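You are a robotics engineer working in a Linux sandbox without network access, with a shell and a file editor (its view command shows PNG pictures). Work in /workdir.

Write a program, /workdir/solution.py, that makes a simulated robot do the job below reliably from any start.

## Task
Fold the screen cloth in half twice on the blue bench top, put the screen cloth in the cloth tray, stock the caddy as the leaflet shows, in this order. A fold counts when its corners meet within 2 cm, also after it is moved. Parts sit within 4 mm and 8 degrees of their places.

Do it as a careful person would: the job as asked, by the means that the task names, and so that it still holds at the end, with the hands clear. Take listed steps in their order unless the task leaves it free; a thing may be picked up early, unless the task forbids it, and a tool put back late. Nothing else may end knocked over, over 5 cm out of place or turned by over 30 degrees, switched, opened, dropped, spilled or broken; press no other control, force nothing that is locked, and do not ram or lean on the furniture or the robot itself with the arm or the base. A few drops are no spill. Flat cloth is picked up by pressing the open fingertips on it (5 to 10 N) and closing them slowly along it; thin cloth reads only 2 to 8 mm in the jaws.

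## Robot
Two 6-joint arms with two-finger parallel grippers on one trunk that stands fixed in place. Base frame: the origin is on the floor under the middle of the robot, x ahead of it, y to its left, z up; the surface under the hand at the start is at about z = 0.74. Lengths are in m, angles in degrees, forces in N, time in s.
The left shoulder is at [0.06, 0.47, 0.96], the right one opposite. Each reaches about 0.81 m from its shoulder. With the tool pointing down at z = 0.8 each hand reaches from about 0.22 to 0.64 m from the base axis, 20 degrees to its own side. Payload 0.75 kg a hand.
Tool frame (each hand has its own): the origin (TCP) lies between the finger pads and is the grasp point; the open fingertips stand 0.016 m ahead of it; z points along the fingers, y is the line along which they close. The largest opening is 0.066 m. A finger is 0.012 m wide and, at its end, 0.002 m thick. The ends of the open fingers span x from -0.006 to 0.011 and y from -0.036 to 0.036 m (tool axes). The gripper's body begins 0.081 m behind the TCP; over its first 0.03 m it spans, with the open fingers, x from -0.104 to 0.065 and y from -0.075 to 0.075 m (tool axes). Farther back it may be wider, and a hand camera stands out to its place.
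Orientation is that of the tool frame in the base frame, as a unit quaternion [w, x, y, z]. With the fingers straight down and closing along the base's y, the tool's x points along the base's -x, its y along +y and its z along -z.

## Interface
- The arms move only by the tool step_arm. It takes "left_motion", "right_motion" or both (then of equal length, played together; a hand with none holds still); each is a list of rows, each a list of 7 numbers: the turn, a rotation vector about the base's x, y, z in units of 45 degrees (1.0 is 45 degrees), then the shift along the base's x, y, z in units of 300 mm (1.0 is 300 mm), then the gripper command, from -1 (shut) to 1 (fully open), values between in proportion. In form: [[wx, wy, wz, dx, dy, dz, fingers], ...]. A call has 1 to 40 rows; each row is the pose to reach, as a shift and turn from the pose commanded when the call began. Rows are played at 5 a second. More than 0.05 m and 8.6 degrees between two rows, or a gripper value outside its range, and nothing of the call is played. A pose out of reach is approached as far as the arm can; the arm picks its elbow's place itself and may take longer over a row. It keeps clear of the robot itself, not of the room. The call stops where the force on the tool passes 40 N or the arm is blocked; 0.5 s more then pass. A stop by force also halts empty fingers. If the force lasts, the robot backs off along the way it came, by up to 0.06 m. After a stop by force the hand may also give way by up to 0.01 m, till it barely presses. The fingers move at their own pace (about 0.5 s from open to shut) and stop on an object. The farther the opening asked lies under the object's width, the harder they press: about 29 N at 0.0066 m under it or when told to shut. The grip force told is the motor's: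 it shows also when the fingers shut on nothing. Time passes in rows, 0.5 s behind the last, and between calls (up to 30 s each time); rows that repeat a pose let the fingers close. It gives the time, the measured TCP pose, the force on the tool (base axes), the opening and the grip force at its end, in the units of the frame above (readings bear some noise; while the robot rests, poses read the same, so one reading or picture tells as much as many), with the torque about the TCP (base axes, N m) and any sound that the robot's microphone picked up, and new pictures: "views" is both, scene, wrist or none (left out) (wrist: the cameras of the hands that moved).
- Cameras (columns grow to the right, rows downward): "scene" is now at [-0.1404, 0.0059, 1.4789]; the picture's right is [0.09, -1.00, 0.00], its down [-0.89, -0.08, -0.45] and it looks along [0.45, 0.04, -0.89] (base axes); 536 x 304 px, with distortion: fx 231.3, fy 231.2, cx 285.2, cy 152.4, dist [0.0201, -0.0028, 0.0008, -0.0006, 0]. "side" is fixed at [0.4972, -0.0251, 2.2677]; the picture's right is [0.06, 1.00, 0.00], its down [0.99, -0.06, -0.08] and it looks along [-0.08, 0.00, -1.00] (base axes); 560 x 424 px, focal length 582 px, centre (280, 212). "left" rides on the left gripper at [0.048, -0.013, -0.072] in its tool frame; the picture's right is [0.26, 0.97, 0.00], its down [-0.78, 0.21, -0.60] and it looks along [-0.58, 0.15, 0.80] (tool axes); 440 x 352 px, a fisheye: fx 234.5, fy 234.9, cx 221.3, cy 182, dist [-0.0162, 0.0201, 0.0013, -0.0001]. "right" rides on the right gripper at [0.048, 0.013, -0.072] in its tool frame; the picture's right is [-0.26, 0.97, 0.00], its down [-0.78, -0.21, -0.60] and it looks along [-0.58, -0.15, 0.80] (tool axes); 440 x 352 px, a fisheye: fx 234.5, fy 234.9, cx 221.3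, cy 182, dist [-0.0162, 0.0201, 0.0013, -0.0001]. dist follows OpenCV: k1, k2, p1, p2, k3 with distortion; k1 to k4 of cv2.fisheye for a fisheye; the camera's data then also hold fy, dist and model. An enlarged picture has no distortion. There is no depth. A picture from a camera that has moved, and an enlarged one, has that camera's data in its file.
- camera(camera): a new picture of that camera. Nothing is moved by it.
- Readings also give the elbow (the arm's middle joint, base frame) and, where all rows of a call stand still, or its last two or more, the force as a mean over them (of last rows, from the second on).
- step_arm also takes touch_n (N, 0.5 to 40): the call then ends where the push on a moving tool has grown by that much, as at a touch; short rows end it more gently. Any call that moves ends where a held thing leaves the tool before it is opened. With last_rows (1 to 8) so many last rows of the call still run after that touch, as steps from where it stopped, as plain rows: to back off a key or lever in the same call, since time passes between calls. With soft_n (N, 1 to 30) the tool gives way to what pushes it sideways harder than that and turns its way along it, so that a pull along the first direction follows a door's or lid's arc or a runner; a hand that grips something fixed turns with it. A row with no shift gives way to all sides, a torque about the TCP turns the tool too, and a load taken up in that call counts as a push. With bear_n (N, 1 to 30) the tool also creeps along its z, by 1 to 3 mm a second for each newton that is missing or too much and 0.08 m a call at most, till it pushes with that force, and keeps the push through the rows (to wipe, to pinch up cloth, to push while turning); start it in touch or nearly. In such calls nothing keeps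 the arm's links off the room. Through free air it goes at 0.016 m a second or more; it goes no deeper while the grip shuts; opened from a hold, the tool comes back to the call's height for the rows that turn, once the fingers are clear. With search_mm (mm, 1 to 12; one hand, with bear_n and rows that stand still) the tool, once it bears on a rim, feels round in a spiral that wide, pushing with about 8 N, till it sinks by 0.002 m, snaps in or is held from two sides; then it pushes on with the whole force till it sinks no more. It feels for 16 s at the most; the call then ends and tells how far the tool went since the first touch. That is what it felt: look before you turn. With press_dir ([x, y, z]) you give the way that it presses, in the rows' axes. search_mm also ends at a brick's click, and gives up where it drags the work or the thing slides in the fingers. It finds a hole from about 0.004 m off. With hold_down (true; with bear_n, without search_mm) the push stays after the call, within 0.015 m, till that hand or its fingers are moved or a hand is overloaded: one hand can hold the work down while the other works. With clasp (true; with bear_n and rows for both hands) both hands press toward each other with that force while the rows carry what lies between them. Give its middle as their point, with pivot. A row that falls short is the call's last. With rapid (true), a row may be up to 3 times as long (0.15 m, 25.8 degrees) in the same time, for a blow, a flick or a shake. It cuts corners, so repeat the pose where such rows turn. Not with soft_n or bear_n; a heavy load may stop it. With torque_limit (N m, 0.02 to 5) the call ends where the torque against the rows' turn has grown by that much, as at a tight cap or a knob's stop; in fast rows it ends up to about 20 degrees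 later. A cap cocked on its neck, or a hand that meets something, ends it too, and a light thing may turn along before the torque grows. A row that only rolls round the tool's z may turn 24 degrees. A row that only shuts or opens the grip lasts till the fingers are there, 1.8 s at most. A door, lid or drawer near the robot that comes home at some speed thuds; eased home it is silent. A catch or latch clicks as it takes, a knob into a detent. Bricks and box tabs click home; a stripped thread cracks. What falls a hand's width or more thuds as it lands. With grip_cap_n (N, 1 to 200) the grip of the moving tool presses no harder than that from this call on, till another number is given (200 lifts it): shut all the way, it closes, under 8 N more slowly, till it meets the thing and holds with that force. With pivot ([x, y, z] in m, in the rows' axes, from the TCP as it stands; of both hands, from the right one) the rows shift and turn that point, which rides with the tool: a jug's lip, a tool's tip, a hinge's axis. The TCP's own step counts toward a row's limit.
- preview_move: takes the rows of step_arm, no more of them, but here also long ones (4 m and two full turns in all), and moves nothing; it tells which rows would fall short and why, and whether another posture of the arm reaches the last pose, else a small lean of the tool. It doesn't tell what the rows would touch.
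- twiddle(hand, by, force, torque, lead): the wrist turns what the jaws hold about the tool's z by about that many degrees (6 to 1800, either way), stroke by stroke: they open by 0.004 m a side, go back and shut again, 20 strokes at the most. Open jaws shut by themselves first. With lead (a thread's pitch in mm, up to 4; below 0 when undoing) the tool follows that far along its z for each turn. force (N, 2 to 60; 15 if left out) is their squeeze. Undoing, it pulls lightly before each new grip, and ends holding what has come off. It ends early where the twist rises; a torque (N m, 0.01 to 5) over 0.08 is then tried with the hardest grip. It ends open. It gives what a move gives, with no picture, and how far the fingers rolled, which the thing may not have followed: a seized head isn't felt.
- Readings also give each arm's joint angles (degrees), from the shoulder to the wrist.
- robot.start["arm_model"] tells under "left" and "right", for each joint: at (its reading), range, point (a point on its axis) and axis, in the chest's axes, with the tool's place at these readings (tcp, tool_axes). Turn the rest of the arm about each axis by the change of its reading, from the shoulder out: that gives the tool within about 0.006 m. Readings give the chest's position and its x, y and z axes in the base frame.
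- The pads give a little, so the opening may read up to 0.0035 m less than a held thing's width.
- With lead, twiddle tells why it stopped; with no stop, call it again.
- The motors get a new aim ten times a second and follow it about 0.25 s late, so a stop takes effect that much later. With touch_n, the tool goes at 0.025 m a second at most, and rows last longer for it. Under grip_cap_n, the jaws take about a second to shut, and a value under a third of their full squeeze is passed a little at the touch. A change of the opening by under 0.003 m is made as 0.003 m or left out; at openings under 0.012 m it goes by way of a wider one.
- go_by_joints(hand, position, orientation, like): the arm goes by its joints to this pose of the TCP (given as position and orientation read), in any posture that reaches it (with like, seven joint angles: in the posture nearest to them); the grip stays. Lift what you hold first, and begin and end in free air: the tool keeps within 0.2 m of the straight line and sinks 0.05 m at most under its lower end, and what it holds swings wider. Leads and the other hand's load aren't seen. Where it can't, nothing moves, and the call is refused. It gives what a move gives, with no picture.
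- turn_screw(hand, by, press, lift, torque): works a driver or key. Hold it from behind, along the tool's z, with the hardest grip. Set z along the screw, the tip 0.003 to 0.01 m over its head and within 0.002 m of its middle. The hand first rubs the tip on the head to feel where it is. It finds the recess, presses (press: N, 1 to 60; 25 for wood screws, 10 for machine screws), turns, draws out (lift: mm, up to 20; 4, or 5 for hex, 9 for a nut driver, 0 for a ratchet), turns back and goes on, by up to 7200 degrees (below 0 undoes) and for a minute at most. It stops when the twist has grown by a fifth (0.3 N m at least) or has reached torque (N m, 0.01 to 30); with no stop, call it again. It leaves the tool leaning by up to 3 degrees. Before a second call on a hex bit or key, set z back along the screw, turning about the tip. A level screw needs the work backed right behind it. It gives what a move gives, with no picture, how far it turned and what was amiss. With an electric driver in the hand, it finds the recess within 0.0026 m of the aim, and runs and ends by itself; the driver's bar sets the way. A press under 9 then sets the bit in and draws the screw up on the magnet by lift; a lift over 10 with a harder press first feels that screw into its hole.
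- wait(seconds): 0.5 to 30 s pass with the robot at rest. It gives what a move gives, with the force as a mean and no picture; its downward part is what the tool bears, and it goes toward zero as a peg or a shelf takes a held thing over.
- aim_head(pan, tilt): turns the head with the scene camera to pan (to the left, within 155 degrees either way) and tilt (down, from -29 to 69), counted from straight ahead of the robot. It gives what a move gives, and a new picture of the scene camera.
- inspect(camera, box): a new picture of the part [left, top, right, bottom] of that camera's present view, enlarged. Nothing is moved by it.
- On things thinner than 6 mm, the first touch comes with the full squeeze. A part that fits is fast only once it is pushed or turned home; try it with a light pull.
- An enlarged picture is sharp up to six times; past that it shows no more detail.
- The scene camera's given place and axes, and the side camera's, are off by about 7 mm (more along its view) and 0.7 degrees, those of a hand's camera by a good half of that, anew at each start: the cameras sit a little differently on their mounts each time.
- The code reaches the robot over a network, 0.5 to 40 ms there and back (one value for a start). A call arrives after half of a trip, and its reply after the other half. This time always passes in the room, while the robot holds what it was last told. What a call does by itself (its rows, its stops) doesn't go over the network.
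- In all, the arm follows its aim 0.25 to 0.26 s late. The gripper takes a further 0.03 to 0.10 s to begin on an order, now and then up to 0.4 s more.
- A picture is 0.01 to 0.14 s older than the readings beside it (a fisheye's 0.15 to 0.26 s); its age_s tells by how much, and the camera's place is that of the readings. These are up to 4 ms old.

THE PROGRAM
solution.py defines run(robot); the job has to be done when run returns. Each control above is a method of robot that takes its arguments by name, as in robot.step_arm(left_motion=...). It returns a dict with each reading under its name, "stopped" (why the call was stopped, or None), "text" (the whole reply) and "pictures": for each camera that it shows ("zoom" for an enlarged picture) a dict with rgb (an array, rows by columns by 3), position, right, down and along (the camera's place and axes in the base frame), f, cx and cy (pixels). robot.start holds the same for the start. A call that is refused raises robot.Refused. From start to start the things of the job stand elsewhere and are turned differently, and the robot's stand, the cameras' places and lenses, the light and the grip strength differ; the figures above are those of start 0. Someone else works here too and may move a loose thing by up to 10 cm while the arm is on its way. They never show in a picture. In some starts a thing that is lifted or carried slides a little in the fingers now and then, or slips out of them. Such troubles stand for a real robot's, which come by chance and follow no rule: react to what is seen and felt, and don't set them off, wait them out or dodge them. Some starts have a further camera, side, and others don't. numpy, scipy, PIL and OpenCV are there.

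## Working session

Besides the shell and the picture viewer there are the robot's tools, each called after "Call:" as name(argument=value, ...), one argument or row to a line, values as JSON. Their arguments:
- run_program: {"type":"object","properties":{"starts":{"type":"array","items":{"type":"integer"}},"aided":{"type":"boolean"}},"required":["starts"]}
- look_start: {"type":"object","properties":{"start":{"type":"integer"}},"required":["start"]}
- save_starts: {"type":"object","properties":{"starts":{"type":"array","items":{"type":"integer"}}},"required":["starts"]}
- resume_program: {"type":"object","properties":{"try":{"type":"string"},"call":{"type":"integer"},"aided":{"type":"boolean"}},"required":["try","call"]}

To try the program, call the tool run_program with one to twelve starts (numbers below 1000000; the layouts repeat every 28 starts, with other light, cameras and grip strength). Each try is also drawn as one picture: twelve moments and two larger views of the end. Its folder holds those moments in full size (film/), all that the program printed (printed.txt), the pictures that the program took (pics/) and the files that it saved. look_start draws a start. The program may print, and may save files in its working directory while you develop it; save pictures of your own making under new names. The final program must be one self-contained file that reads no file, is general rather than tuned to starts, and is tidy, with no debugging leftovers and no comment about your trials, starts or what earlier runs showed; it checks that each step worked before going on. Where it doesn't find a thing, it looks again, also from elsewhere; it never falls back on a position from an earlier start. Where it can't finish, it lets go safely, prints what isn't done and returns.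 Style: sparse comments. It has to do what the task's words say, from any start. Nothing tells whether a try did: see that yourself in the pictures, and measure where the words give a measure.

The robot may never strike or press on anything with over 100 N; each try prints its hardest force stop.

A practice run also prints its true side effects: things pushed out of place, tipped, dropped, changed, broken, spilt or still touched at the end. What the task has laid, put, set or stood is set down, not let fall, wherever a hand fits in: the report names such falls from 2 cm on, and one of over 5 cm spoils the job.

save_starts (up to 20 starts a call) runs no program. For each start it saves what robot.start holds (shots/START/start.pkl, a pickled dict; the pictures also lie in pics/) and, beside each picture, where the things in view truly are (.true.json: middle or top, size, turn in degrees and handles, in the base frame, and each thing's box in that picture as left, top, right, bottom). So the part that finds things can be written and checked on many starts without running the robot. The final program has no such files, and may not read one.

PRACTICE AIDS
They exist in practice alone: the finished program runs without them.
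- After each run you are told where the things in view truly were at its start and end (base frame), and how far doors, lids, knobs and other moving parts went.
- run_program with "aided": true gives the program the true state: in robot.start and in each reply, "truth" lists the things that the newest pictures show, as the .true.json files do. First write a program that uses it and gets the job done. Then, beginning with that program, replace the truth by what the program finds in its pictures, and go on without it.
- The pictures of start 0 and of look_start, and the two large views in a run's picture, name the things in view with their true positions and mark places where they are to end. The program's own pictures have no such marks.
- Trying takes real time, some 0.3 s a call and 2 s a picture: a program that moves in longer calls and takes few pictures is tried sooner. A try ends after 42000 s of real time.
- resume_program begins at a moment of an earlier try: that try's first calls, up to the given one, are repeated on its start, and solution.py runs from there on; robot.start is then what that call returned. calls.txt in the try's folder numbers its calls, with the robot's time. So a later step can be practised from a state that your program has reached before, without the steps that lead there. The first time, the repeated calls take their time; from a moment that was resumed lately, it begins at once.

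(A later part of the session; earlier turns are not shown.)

```bash
cd /workdir && cat src/g_run.py && cat exp/e55.py && cat exp/h1.py && cat tools/mk.sh tools/arg2.sh
```

```text
def let_go(rig):
    """Lowers what the hands still hold till it rests, opens them and takes them away."""
    for hand in HANDS:
        if rig.arms[hand].order < 0.005 < 5 * rig.gap(hand):
            pose = rig.pose(hand)
            rig.move({hand: raised(pose, min(0, BENCH + 0.03 - pose[2]))}, pace=0.005, touch_n=8)
    rig.grip({hand: max(0.03, min(FULL_GAP, rig.gap(hand) + 0.01)) for hand in HANDS}, rows=3, rest=1, grip_cap_n=200)
    for hand in HANDS:
        pose = rig.pose(hand)
        rig.move({hand: [raised(pose, max(0, BENCH + 0.21 - pose[2])), PARK[hand]]})


def do_cloth(rig, bench, undone):
    line, span, frame = take_cloth(rig, bench)
    lay_strip(rig, line, span, frame)
    corner = fold_strip(rig, frame)
    note("cloth", frame, "f2")
    flatten(rig, frame, 0.0, corner - [0.007, 0.004], 0.018)
    corner, overhang, _ = even_up(rig, frame, 0.0, corner)
    note("save", "packet", bench, frame, corner, overhang)
    undone.pop(0)
    frame = lay_in_tray(rig, bench, frame, corner)
    note("save", "tray", bench, frame)
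    even_up(rig, frame, TRAY_FLOOR, np.array([0.074, 0.068]), 0.6 * overhang)
    park(rig, "left")
    undone.pop(0)


def run(robot):
    rig = Rig(robot)
    bench = Bench(rig)
    undone = ["folding the cloth", "putting it in the tray"] + ["stocking the " + part.name for part in PARTS]
    try:
        park(rig, *HANDS)
        for hand, side in (("right", -1), ("left", 1)):
            calibrate(rig, hand, side)
        bench.see_tray()
        bench.survey()
        park(rig, "right")
        do_cloth(rig, bench, undone)
        bench.survey()
        for part in PARTS:
            Errand(bench, part).persist(Errand.insert)
            undone.pop(0)
        park(rig, "right")
    except (Failed, robot.Refused) as trouble:
        note("FAILED", trouble)
        print(f"Stopped: {trouble}. Not done: {', '.join(undone)}.")
        let_go(rig)
FROM='113'
RUN=int(os.getcwd().split('/')[-1].split('_')[0])
if 'v' in A: A=dict(A,**A['v'][((RUN-A['base'])//A.get('n',3))%len(A['v'])])
def tips(rig,tag):
    v=rig.wrist('left'); p=v.pixel(tip_of(rig.pose('left'))); h=75
    z=rig.wrist('left',[p[0]-h*1.25,p[1]-h*1.1,p[0]+h*1.25,p[1]+h*.9]); cv2.imwrite('t_%s.png'%tag,z.rgb[...,::-1].astype(np.uint8))
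def run(robot):
    rig,bench,frame,corner=restore(robot,'strip'); gap=A.get('gap',0.044); G=[]
    def g(t): G.append('%s %.1f'%(t,rig.gap('left')*1000)); return rig.gap('left')>0.007
    straddle(rig, frame, open_corner, corner[0], corner[1] - A.get('inset',0.022), -1, gap, A.get('lean',2.5), A.get('force',9),A.get('outside',0.007))
    steps=[]; way=frame.u
    for part in np.r_[np.linspace(0.1, 1, 10), 1, 1]:
        late=np.clip((part-0.4)/0.5,0,1); tip=at(-left_of(way),0)*A.get('ramp',0)*late
        steps.append([*tip, *(at(way*(gap/2*part+A.get('lead',0.004)*min(1,3*part))+frame.v*A.get('slide',0)*late,A.get('rise',0)*np.clip((part-0.35)/0.3,0,1))+np.cross(np.radians(tip),TIP*UP)), gap*(1-part)])
    if not rig.push({"left": steps}, grip_cap_n=A.get('cap',20)): rig.grip({"left": 0.0}, rest=2)
    jam=g('closed'); tips(rig,'c')
    for r in A.get('fix',''):
        if not jam: break
        if r=='s':
            t0=frame.local(tip_of(rig.pose('left')))
            rig.push({'left':[[0,0,0,*frame.v*0.002*k,0,0] for k in range(1,7)]},grip_cap_n=4); G.append('moved %.1f'%(1000*(frame.local(tip_of(rig.pose('left')))-t0)[1]))
            rig.grip({'left':0.0},rest=2,grip_cap_n=200)
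        if r=='w':
            g0=rig.gap('left'); rig.push({'left':[[0,0,0,*way*-0.009*k,0,g0+0.018*k] for k in (0.33,0.67,1,1)]}); rig.push({'left':[[0,0,0,*way*0.012*k,0,(g0+0.018)*(1-k)] for k in (0.5,1,1,1)]},grip_cap_n=200)
        if r in 'TU':
            p0=rig.pose('left'); s0,t0=frame.local(tip_of(p0)); g0=rig.gap('left'); L=A.get('tilt',-30)
            rig.grip({'left':g0+0.007},rest=1); G.append('open %.1f'%(rig.gap('left')*1000))
            def tl(L,z):
                R=turn(at(-left_of(way),0)*np.radians(L))@axes(p0); return pose_of(tip_of(p0)+UP*z-R@[PAD_X,0,TIP],R)
            rig.move({'left':[tl(L*k,abs(np.sin(np.radians(L*k)))*0.007) for k in (0.33,0.67,1)]},pace=0.004); tips(rig,'t')
            rig.grip({'left':0.0},rows=3,rest=2,grip_cap_n=200); G.append('tilted %.1f'%(rig.gap('left')*1000))
            rig.move({'left':[tl(L*k,0.004) for k in (0.5,0)]},pace=0.004)
        if r in 'DE':
            p0=rig.pose('left'); g0=rig.gap('left')
            rig.grip({'left':g0+0.006},rest=1); rig.move({'left':raised(p0,A.get('up',0.007))},pace=0.003); G.append('up %.1f'%((rig.pose('left')-p0)[2]*1000))
            rig.grip({'left':0.0},rest=1,grip_cap_n=A.get('light',8)); tips(rig,'t'+r); rig.move({'left':raised(p0,-0.002)},pace=0.003); G.append('down %.1f'%((rig.pose('left')-p0)[2]*1000))
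            rig.grip({'left':0.0},rest=2,grip_cap_n=200)
        if r=='a': rig.grip({'left':rig.gap('left')+0.006},rest=1); rig.grip({'left':0.0},rest=2,grip_cap_n=200)
        jam=g(r); tips(rig,r)
    P={h:rig.pose(h) for h in HANDS}
    rig.move({h:[p+[*frame.u*0.005,0.025 if h=='left' else 0.017,0,0,0],p+[*frame.u*-0.04,0.055 if h=='left' else 0.047,0,0,0]] for h,p in P.items()},pace=0.01); tips(rig,'l'); g('up')
    note('cloth',frame,'take',*G)
RIG=[None]; KEEP={}; NK=[0]
def keep(tag,v,**k):
    cv2.imwrite('s_%s.png'%tag,v.rgb[...,::-1].astype(np.uint8)); d=dict(v.__dict__); d['rgb']=v.rgb.astype(np.uint8); d['likeness']={}
    pickle.dump(dict(view=d,truth=dict(RIG[0].robot.T),**k),open('k_%s.pkl'%tag,'wb'))
_w=Rig.wrist; _z=Rig.zoom
def _wr(self,h,box=None):
    v=_w(self,h,box); keep('%03d%s'%(self.robot.n,h[0]),v); return v
def _zo(self,p):
    v=_z(self,p); keep('%03dz'%self.robot.n,v); return v
Rig.wrist=_wr; Rig.zoom=_zo
mm=lambda a:' '.join('(%s)'%' '.join('%.0f'%(1000*v) for v in r) for r in a)
SC=[None]
def world(rig):
    """truth -> calibrated frame, by the spread cloth"""
    v,T=SC[0]; C=corners_in(rig,v); C=np.array([C[norm(C-t).argmin()] for t in T]); ang,sh=rigid_fit(T,C)
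    return lambda xy: spun(np.array(xy)[...,:2],ang)+sh
_sc=see_cloth
def see_cloth(rig):
    v=_sc(rig)
    if rig.robot.T['screen cloth']['lies_open']>0.95 or SC[0] is None: SC[0]=v,tc(rig)[:,:2]
    return v
def fmt(a): return ' '.join('%.1f'%x if isinstance(x,float) else str(np.round(x,1)) if isinstance(x,np.ndarray) else str(x) for x in a)
def true_off(rig,p):
    t=rig.robot.T[p.name]; C=rig.robot.T['cleaning caddy']; return 'true %s z%.0f t%d'%(((t['centre'][:2]-spun(p.hole,C['yaw'])-C['centre'][:2])*1000).round(1),(t['foot_top_z'][0]-CADDY_TOP)*1000,t['tilt'])
def note(tag,*a):
    rig=RIG[0]; T=rig.robot.T; n='#%d'%rig.robot.n
    if tag=='tray': t=a[0].tray; log('N tray',n,t and ((t.origin-world(rig)(T['cloth tray inside']['top']))*1000).round(),a[0].edge)
    elif tag=='parts':
        to=world(rig); log('N parts',n,'caddy %.2f'%a[1],((a[0].caddy[:2]-to(T['cleaning caddy']['centre']))*1000).round(),' '.join('%.2f/%.0f'%(e,1000*norm(xy[:2]-to(T[p.name]['centre']))) for p,(xy,e) in a[2].items()))
    elif tag=='cloth':
        f=a[0]; rig.zoom(around(f.xy(0.0),0.2)); t=T['screen cloth']; Q=tc(rig)[[3,0,1,2]]; L=np.c_[f.local(world(rig)(Q)),Q[:,2]-0.741]
        ex=[(np.array([np.nan if y is None else y for y in x])*1000) if isinstance(x,(list,np.ndarray)) else x for x in a[2:]]
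        if a[1] in('f1','take','far'): txt=mm([L[1]-L[0],L[2]-L[3]])+' c3,c2 '+mm(L[[0,3],:2])
        else: txt=mm(L[1:]-L[0])+' max %.0f top %.0f c3 '%(1000*norm(Q[:,None]-Q).max(),t['top_z']*1000-740)+mm(L[:1])
        log('C',a[1],n,txt,fmt(ex))
    elif tag=='hang':
        f=a[0]; rig.zoom(around(f.xy(0.0),0.2)); Q=tc(rig)[[3,0,1,2]]; log('N hang',n,mm(np.c_[f.local(world(rig)(Q)),Q[:,2]-0.741]))
    elif tag=='save': save(*a)
    elif tag=='look': rig.wrist(a[0])
    elif tag=='FAILED': log('FAILED',n,*a)
    elif a and isinstance(a[0],Part): log('P',tag,n,fmt([('%.2f'%x if isinstance(x,float) else x) for x in a[1:]]),true_off(rig,a[0]) if tag in('over','left','trouble','slid','held') else '')
    else: log('N',tag,n,fmt(a))
_run=run
BN=[None]; _bi=Bench.__init__
def _binit(self,rig): _bi(self,rig); BN[0]=self
Bench.__init__=_binit
_ri=Rig.__init__
def _init(self,robot): _ri(self,robot); RIG[0]=self
Rig.__init__=_init
def run(robot):
    _run(Spy(robot)); rig=RIG[0]; rig.aim_head(0,50); rig.zoom(area((0.2,-0.6),(0.7,0.6))); T=rig.robot.T; Q=tc(rig); tr=T['cloth tray inside']['top']
    log('R cloth max %.0f xy %.0f off %s'%(1000*norm(Q[:,None]-Q).max(),1000*norm((Q[:,None]-Q)[...,:2]).max(),mm([np.array(T['screen cloth']['centre'])-tr])),'| parts',*['ok' if norm(T[p.name]['centre'][:2]-spun(p.hole,T['cleaning caddy']['yaw'])-T['cleaning caddy']['centre'][:2])<0.004 and T[p.name]['tilt']<8 and abs(T[p.name]['foot_top_z'][0]-0.745)<0.003 else true_off(rig,p) for p in PARTS])
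def plain(o):
    if isinstance(o,Part): return ('Part',o.name)
    if isinstance(o,(View,Frame,Arm)): return (type(o).__name__,{k:({} if k=='likeness' else v) for k,v in o.__dict__.items()})
    return ('raw',o)
def unplain(o):
    if o[0]=='Part': return [p for p in PARTS if p.name==o[1]][0]
    if o[0]=='raw': return o[1]
    x=globals()[o[0]].__new__(globals()[o[0]]); x.__dict__.update(o[1]); return x
def save(tag,b,*more):
    rig=RIG[0]; b=b or BN[0]; rig.grip({'left':rig.arms['left'].order}); log('SAVE',tag,rig.robot.n)
    pickle.dump(dict(x=rig.calibration.x,arms={h:plain(a) for h,a in rig.arms.items()},whole=plain(rig.whole),head=rig.head,reading={k:v for k,v in rig.reading.items() if k!='pictures'},T=rig.robot.T,sc=(plain(SC[0][0]),SC[0][1]),
      parts={p.name:f for p,f in b.parts.items()},seated=[p.name for p in b.seated],caddy=b.caddy,tray=plain(b.tray),edge=b.edge,more=[plain(m) for m in more]),open('state_%s.pkl'%tag,'wb'))
def restore(robot,tag):
    import glob
    d=pickle.load(open(sorted(glob.glob('/workdir/runs/%s_start%d/state_%s.pkl'%(globals().get('FROM','*'),START,tag)))[0],'rb')); rig=RIG[0]=Rig.__new__(Rig); rig.robot=Spy(robot); rig.robot.T=d['T']
    rig.arms={h:unplain(a) for h,a in d['arms'].items()}; rig.calibration=Calibration(rig.arms); rig.calibration.x=d['x']; rig.calibration.solve(0); rig.whole=unplain(d['whole']); rig.head=d['head']; rig.reading=d['reading']; SC[0]=unplain(d['sc'][0]),d['sc'][1]
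    b=Bench(rig); P={p.name:p for p in PARTS}; b.parts={P[n]:f for n,f in d['parts'].items()}; b.seated=[P[n] for n in d['seated']]; b.caddy=d['caddy']; b.tray=unplain(d['tray']); b.edge=d['edge']
    return rig,b,*[unplain(m) for m in d['more']]
#!/bin/sh
cd /workdir; cat src/[a-g]_*.py exp/dbg.py exp/h1.py "$@" > solution.py; python3 tools/lint.py
#!/bin/sh
cd /workdir; echo "A=dict($2)" > exp/arg.py; tools/mk.sh exp/arg.py exp/$1.py
```

```bash
cd /workdir && cat src/a_base.py src/b_rig.py
```

```text
"""Fold the screen cloth twice, lay it in its tray and stock the cleaning caddy."""
import cv2
import numpy as np
from scipy.ndimage import gaussian_filter1d
from scipy.optimize import least_squares
from scipy.spatial import cKDTree
from scipy.spatial.transform import Rotation

HANDS = ("left", "right")
BENCH = 0.74
CLOTH_Z = BENCH + 0.001
CLOTH_SIDE = 0.30
TIP = 0.016
PAD_X = 0.003
FULL_GAP = 0.066
STIFFNESS = 1300
UP = np.array([0.0, 0.0, 1.0])


class Failed(Exception):
    pass


def norm(v):
    return np.linalg.norm(v, axis=-1)


def unit(v):
    v = np.asarray(v, float)
    return v / (norm(v)[..., None] + 1e-12)


def left_of(v):
    return np.stack([-v[..., 1], v[..., 0]], -1)


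def cross2(a, b):
    return a[..., 0] * b[..., 1] - a[..., 1] * b[..., 0]


def bearing(v):
    return np.degrees(np.arctan2(v[..., 1], v[..., 0]))


def toward(degrees):
    return np.stack([np.cos(np.radians(degrees)), np.sin(np.radians(degrees))], -1)


def wrap(degrees):
    return (degrees + 180) % 360 - 180


def at(xy, z):
    xy = np.asarray(xy, float)[..., :2]
    return np.concatenate([xy, np.broadcast_to(z, xy.shape[:-1])[..., None]], -1)


def turn(v):
    return cv2.Rodrigues(np.asarray(v, float))[0]


def turn_of(R):
    return Rotation.from_matrix(R).as_rotvec()


def axes(pose):
    """A pose is x, y, z, heading of the tool's -x, tilt of the fingers toward it, roll."""
    h, t, r = np.radians(pose[3:6])
    return turn([0, 0, h]) @ turn([0, -t, 0]) @ turn([r, 0, 0]) @ np.diag([-1.0, 1.0, -1.0])


def pose_of(p, R):
    h, t, r = Rotation.from_matrix(R @ np.diag([-1.0, 1.0, -1.0])).as_euler("ZYX", degrees=True)
    return np.array([*p, h, -t, r])


def raised(pose, by):
    return np.asarray(pose, float) + [0, 0, by, 0, 0, 0]


def rigid_fit(a, b):
    """Angle in degrees and shift that lay the plane points a on b."""
    a0, b0 = a - a.mean(0), b - b.mean(0)
    angle = np.degrees(np.arctan2(cross2(a0, b0).sum(), (a0 * b0).sum()))
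    return angle, b.mean(0) - spun(a.mean(0), angle)


def spun(xy, degrees):
    xy, way = np.asarray(xy), toward(degrees)
    return xy[..., :1] * way + xy[..., 1:] * left_of(way)


class View:
    """A picture with its lens; p and R are the camera's calibrated place and axes."""

    def __init__(self, picture, owner):
        self.owner = owner
        self.rgb = np.asarray(picture["rgb"], np.float32)
        self.f = np.array([picture["f"], picture.get("fy", picture["f"])])
        self.centre = np.array([picture["cx"], picture["cy"]])
        self.lens, self.dist = picture.get("model"), picture.get("dist")
        R = Rotation.from_matrix(np.array([picture[k] for k in ("right", "down", "along")]).T).as_matrix()
        self.given = self.p, self.R = np.array(picture["position"], float), R
        self.size = np.array(self.rgb.shape[1::-1])
        self.likeness = {}

    def bend(self, d):
        x, y, z = d[..., 0], d[..., 1], d[..., 2]
        if self.lens == "fisheye":
            r = np.hypot(x, y) + 1e-12
            t = np.arctan2(r, z)
            return d[..., :2] * (t * np.polyval([*self.dist[::-1], 1], t * t) / r)[..., None]
        z = np.maximum(z, 1e-3)
        a, b = x / z, y / z
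        if self.dist is None:
            return np.stack([a, b], -1)
        k1, k2, p1, p2, k3 = self.dist
        r2 = np.minimum(a * a + b * b, 4)
        m = 1 + r2 * (k1 + r2 * (k2 + r2 * k3))
        return np.stack([a * m + 2 * p1 * a * b + p2 * (r2 + 2 * a * a),
                         b * m + 2 * p2 * a * b + p1 * (r2 + 2 * b * b)], -1)

    def pixel(self, points):
        return self.centre + self.f * self.bend((np.asarray(points) - self.p) @ self.R)

    def rays(self, pixels):
        want = (np.asarray(pixels, float) - self.centre) / self.f
        guess = want.copy()
        for _ in range(8):
            if self.lens == "fisheye":
                t = norm(guess)[..., None] + 1e-12
                d = np.concatenate([guess / t * np.sin(t), np.cos(t)], -1)
            else:
                d = at(guess, 1.0)
            guess += want - self.bend(d)
        return unit(d)

    def ground(self, pixels, z):
        return meet_level(self.p, self.R, self.rays(pixels), z)

    def shows(self, pixels, margin=2):
        return ((pixels >= margin) & (pixels < self.size - 1 - margin)).all(-1)


def meet_level(p, R, rays, z):
    d = rays @ R.T
    return p[:2] + d[..., :2] * ((z - p[2]) / np.minimum(d[..., 2], -1e-3))[..., None]


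def sample(image, pixels, outside=0.0):
    flat = np.asarray(pixels, np.float32).reshape(-1, 2)
    n = len(flat)
    grid = np.concatenate([flat, np.zeros((1024 - n % 1024, 2), np.float32)]).reshape(-1, 1024, 2)
    out = cv2.remap(image, grid, None, cv2.INTER_LINEAR, borderValue=(outside,) * 4)
    return out.reshape((-1,) + image.shape[2:])[:n].reshape(pixels.shape[:-1] + image.shape[2:])


def blur(image, sigma):
    return cv2.GaussianBlur(np.asarray(image, np.float32), (0, 0), sigma)


def disc(radius):
    return cv2.getStructuringElement(cv2.MORPH_ELLIPSE, (2 * radius + 1,) * 2)


def grown(mask, radius):
    change = cv2.dilate if radius > 0 else cv2.erode
    return change(mask.astype(np.uint8), disc(abs(radius))) > 0


class Arm:
    JOINTS = [0, 1, 3, 4, 5, 6]
    REACH = 0.592
    SAG = np.radians([0, -3.0, -1.27, -2.0, -0.95, 0])
    STICK = np.radians([[0.18, 0.33, 0.21, 0.16, 0.23, 0.21], [0, 1.82, 0.84, 0, 0, 0]])

    def __init__(self, start, hand):
        model, chest = start["arm_model"][hand], np.array(start["chest position"])
        self.home = np.radians(model["at"])[self.JOINTS]
        self.range = np.radians(model["range"])[self.JOINTS] + [0.025, -0.025]
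        self.points = np.array(model["point"])[self.JOINTS] + chest
        self.dirs = unit(np.array(model["axis"])[self.JOINTS])
        self.tcp = np.array(model["tcp"]) + chest
        self.tool = Rotation.from_matrix(np.array(model["tool_axes"]).T).as_matrix()
        self.shoulder = self.points[1].copy()
        self.hand_length = norm(self.tcp - self.points[4])
        self.aim, self.doubt = None, 0.0
        self.order = float(np.clip(start[hand + "_finger_gap"], 0, FULL_GAP))

    def chain(self, q):
        R, t, points, dirs = np.eye(3), np.zeros(3), [], []
        for point, axis, angle in zip(self.points, self.dirs, q - self.home):
            points.append(R @ point + t)
            dirs.append(R @ axis)
            Q = turn(dirs[-1] * angle)
            R, t = Q @ R, Q @ (t - points[-1]) + points[-1]
        return R @ self.tcp + t, R @ self.tool, np.array(points), np.array(dirs)

    def forward(self, q):
        return self.chain(q)[:2]

    def inverse(self, p, R, q, reach=REACH + 0.012):
        wrist = p - R[:, 2] * self.hand_length - self.points[1]
        p = p - unit(wrist) * max(0.0, norm(wrist) - reach)
        for _ in range(40):
            here, now, points, dirs = self.chain(q)
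            miss = np.r_[p - here, turn_of(R @ now.T)]
            if np.abs(miss).max() < 2e-5:
                break
            J = np.c_[np.cross(dirs, here - points), dirs].T
            step = np.linalg.solve(J.T @ J + 1e-6 * np.eye(6), J.T @ miss)
            q = q + step / max(1.0, np.abs(step).max() / 0.3)
        return q

    def band(self, q):
        """A joint rests while its aim leads it by its sag, give or take its friction; both grow with the lever."""
        tcp, _, points, dirs = self.chain(q)
        lever = (np.cross(UP, np.array([tcp, points[4], points[4], tcp, tcp, tcp]) - points) * dirs).sum(1)
        return self.SAG * lever, self.STICK[0] + self.STICK[1] * np.abs(lever)

    def aimed(self, q):
        return self.inverse(*self.aim, q)

    def guess_aim(self, q, sagged):
        self.aim, self.doubt = self.forward(q + sagged * self.band(q)[0]), 4.0

    def learn_aim(self, q, expected):
        """Corrects the reckoned aim by how far the joints are from where they should have come to rest."""
        limit = np.radians(0.4 + self.doubt)
        gain = self.doubt / (self.doubt + 1)
        self.aim = self.forward(self.aimed(q) + gain * np.clip(q - expected, -limit, limit))
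        self.doubt = gain + 0.03

    def stretch(self, pose):
        return norm(pose[:3] - axes(pose)[:, 2] * self.hand_length - self.shoulder)

    def outward(self, xy):
        return bearing(np.asarray(xy)[..., :2] - self.shoulder[:2])

    def unwound(self, pose):
        """The same pose, its heading counted the way that the wrist can roll to it."""
        pose = np.array(pose, float)
        out = self.outward(pose)
        pose[3] = out + wrap(pose[3] - out)
        return pose


class Calibration:
    """Errors of the scene camera, the joints and the hand cameras, fitted to all that was seen."""
    SPAN = {"scene": slice(0, 6), "left": slice(6, 21), "right": slice(21, 36)}
    HAND_SPREAD = np.r_[[0.005] * 3, np.radians([0.4] * 3 + [1.5, 1, 1, 3, 3, 2]), [0.008] * 3]
    SPREAD = np.r_[[0.009] * 3, np.radians([0.7] * 3), HAND_SPREAD, HAND_SPREAD]

    def __init__(self, arms):
        self.arms, self.x, self.terms = arms, np.zeros(36), []

    def joint_error(self, hand, x=None):
        x = (self.x if x is None else x)[self.SPAN[hand]]
        arm = self.arms[hand]
        return x[6:12], x[12:] + arm.tcp - arm.forward(arm.home + x[6:12])[0]

    def carried(self, hand, q, p, R, x=None):
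        """Where something truly is that the readings at joints q put at p, R."""
        offset, shift = self.joint_error(hand, x)
        (a, A), (b, B) = self.arms[hand].forward(q), self.arms[hand].forward(q + offset)
        return B @ A.T @ (p - a) + b + shift, B @ A.T @ R

    def mounted(self, view, x):
        (p, R), error = view.given, x[self.SPAN[view.owner]]
        return p + R @ error[:3], R @ turn(error[3:6])

    def camera(self, view, x):
        p, R = self.mounted(view, x)
        return (p, R) if view.owner == "scene" else self.carried(view.owner, view.q, p, R, x)

    def place(self, view):
        view.p, view.R = self.camera(view, self.x)
        if view.owner != "scene":
            view.tool = self.carried(view.owner, view.q, *view.read_tool)
        return view

    def add_tips(self, view, tips, pixels):
        p, R = view.read_tool
        points, rays = p + tips @ R.T, view.rays(pixels)

        def miss(x):
            c, C = self.mounted(view, x)
            return np.cross(unit((points - c) @ C), rays)[:, :2].ravel() / 0.004
        self.terms.append(((view.owner,), miss))

    def add_shared(self, view, pixels, scene, scene_pixels, z, spread, across=None):
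        """Points on a level that both views show; with across, only that direction is known."""
        rays, scene_rays = view.rays(pixels), scene.rays(scene_pixels)

        def miss(x):
            d = meet_level(*self.camera(view, x), rays, z) - meet_level(*self.camera(scene, x), scene_rays, z)
            return (d.ravel() if across is None else (d * across).sum(1)) / spread
        self.terms.append(((view.owner, "scene"), miss))

    def solve(self, rounds=4):
        for _ in range(rounds):
            H, g = np.eye(36), self.x / self.SPREAD
            for owners, miss in self.terms:
                r = miss(self.x)
                J = np.zeros((len(r), 36))
                for i in np.concatenate([np.arange(36)[self.SPAN[o]] for o in owners]):
                    x = self.x.copy()
                    x[i] += 1e-3 * self.SPREAD[i]
                    J[:, i] = (miss(x) - r) / 1e-3
                w = 1 / (1 + (r / 1.5) ** 2)
                H, g = H + J.T @ (J * w[:, None]), g + J.T @ (r * w)
            self.x = self.x - np.linalg.solve(H, g) * self.SPREAD
        for hand, arm in self.arms.items():
            arm.shoulder = arm.points[1] + self.joint_error(hand)[1]


class Rig:
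    """The robot in calibrated poses, with the sag and friction of its joints made up for."""

    def __init__(self, robot):
        self.robot, self.reading = robot, dict(robot.start)
        self.arms = {hand: Arm(robot.start, hand) for hand in HANDS}
        self.calibration = Calibration(self.arms)
        self.whole, self.head = View(robot.start["pictures"]["scene"], "scene"), None
        for hand, arm in self.arms.items():
            arm.guess_aim(self.joints(hand), 0.8)

    def take(self, reply):
        self.reading.update(reply)
        return reply

    def read_tool(self, hand):
        w, x, y, z = self.reading[hand + "_orientation"]
        return np.array(self.reading[hand + "_position"]), Rotation.from_quat([x, y, z, w]).as_matrix()

    def joints(self, hand):
        rough = np.radians(self.reading[hand + "_joint angles"])[Arm.JOINTS]
        return self.arms[hand].inverse(*self.read_tool(hand), rough)

    def pose(self, hand):
        true = self.calibration.carried(hand, self.joints(hand), *self.read_tool(hand))
        return self.arms[hand].unwound(pose_of(*true))

    def gap(self, hand):
        return self.reading[hand + "_finger_gap"]

    def aim_head(self, pan, tilt):
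        if self.head != (pan, tilt):
            self.head = pan, tilt
            self.whole = View(self.take(self.robot.aim_head(pan=pan, tilt=tilt))["pictures"]["scene"], "scene")

    def scene(self):
        self.whole = View(self.robot.camera(camera="scene")["pictures"]["scene"], "scene")
        return self.calibration.place(self.whole)

    def zoom(self, points):
        """An enlarged scene picture that holds these points."""
        pixels = self.calibration.place(self.whole).pixel(np.reshape(points, (-1, 3)))
        size = self.whole.size
        half = size / 2 * np.clip(((np.ptp(pixels, axis=0) + 6) / size).max(), 1 / 6, 1)
        middle = np.clip((pixels.min(0) + pixels.max(0)) / 2, half, size - half)
        box = [int(v) for v in np.r_[middle - half, middle + half]]
        return self.calibration.place(View(self.robot.inspect(camera="scene", box=box)["pictures"]["zoom"], "scene"))

    def wrist(self, hand, box=None):
        if box is None:
            view = View(self.robot.camera(camera=hand)["pictures"][hand], hand)
        else:
            view = View(self.robot.inspect(camera=hand, box=[int(v) for v in box])["pictures"]["zoom"], hand)
        view.q, view.read_tool, view.gap = self.joints(hand), self.read_tool(hand), self.gap(hand)
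        return self.calibration.place(view)

    def send(self, steps, **options):
        """Plays rows of turn (radians), shift and opening, keeping track of the aims; False if they were cut short."""
        motions = {hand + "_motion": np.c_[rows[:, :3] / (np.pi / 4), rows[:, 3:6] / 0.3,
                                           np.clip(2 * rows[:, 6] / FULL_GAP - 1, -1, 1)].tolist() for hand, rows in steps.items()}
        reply = self.take(self.robot.step_arm(**motions, **options))
        short = "approached as far as" in reply["text"]
        for hand, arm in self.arms.items():
            if hand in steps:
                last = steps[hand][-1]
                arm.aim, arm.order = (arm.aim[0] + last[3:6], turn(last[:3]) @ arm.aim[1]), last[6]
            if reply["stopped"] or short and hand in steps:
                arm.guess_aim(self.joints(hand), 0 if reply["stopped"] else 1)
        return not (reply["stopped"] or short)

    def move(self, paths, gaps=None, pace=0.03, rest=1, **options):
        """Leads each hand through its poses, all in step; False if the way was cut short."""
        paths = {h: np.array([self.pose(h)] + [self.arms[h].unwound(p) for p in np.reshape(path, (-1, 6))])
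                 for h, path in paths.items()}
        spans = np.max([[norm(np.diff(p[:, :3], axis=0)), norm(np.diff(p[:, 3:], axis=0)) * 0.005] for p in paths.values()], axis=0)
        counts = (np.maximum(spans[0] / pace, spans[1] / 0.0275)).astype(int) + 1
        marks = np.concatenate([k + np.linspace(0, 1, n + 1)[1:] for k, n in enumerate(counts)])
        ease = [0.45, 0.13] if spans[:, -1].max() / counts[-1] > 0.009 else []
        marks = np.r_[marks[:-1], marks[-1] - np.array(ease + [0] * (rest + 1)) / counts[-1]]
        for hand, gap in (gaps or {}).items():
            self.arms[hand].order = gap
        for part in np.array_split(marks, (len(marks) + 39) // 40):
            steps, expected = {}, {}
            for hand, path in paths.items():
                poses = np.array([np.interp(part, np.arange(len(path)), column) for column in path.T]).T
                steps[hand], expected[hand] = self.rows(hand, poses)
            if not self.send(steps, **options):
                return False
        for hand, q in expected.items():
            self.arms[hand].learn_aim(self.joints(hand), q)
        return True

    def rows(self, hand, poses):
        """Rows that bring the hand to these poses, and the joint angles that they should end in."""
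        arm, q, rows = self.arms[hand], self.joints(hand), []
        offset, shift = self.calibration.joint_error(hand)
        sag, friction = arm.band(q)
        lead, expected, step = arm.aimed(q) - q - sag, q, np.zeros(6)
        for pose in poses:
            q_next = np.clip(arm.inverse(pose[:3] - shift, axes(pose), q + offset, Arm.REACH + 0.003) - offset, *arm.range.T)
            sag, friction = arm.band(q_next)
            lead, q = np.clip(lead + 30 * (q_next - q), -friction, friction), q_next
            expected = np.clip(expected, q + lead - friction, q + lead + friction)
            p, R = arm.forward(q + sag + lead)
            change = np.r_[turn_of(R @ arm.aim[1].T @ turn(step[:3]).T), p - arm.aim[0] - step[3:]]
            change /= max(1.0, norm(change[:3]) / np.radians(8.4), norm(change[3:]) / 0.049)
            step = np.r_[turn_of(turn(change[:3]) @ turn(step[:3])), step[3:] + change[3:]]
            rows.append([*step, arm.order])
        return np.array(rows), expected

    def push(self, steps, **options):
        """Plain rows of turn (degrees), shift and opening, which keep whatever the hand bears on."""
        return self.send({hand: np.reshape(rows, (-1, 7)) * np.r_[[np.pi / 180] * 3, [1] * 4] for hand, rows in steps.items()}, **options)

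    def press(self, goals, force):
        """Lowers hands that are on their way down till they bear on what lies under them; True if all do.

        The push comes from the shoulder alone, so that the fingers do not creep.
        """
        free = {hand: np.clip(self.reading[hand + "_force"][2], 2, 7) for hand in goals}
        for _ in range(12):
            steps = {}
            for hand, goal in goals.items():
                pose, load = self.pose(hand), self.reading[hand + "_force"][2] - free[hand]
                if load < force - 1.5:
                    fall, lever = np.clip(pose[2] - goal[2], 0, 0.006) * (load < 2), pose[:3] - self.arms[hand].shoulder
                    swing = np.cross(UP, lever) / (lever[:2] @ lever[:2]) * min((force - load) / STIFFNESS * 0.8, 0.006 - fall)
                    level = np.clip(np.degrees(turn_of(axes(goal) @ axes(pose).T)) * [0.5, 0.5, 0], -0.5, 0.5)
                    steps[hand] = [*level + np.degrees(swing), *np.cross(swing, lever) - fall * UP, self.arms[hand].order]
            if not steps or not self.push(steps):
                return not steps
        return False

    def grip(self, gaps, rows=1, rest=0, **options):
        steps = {hand: np.r_[np.linspace(self.arms[hand].order, gap, rows + 1)[1:], [gap] * rest] for hand, gap in gaps.items()}
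        return self.send({hand: np.c_[np.zeros((len(step), 6)), step] for hand, step in steps.items()}, **options)
```

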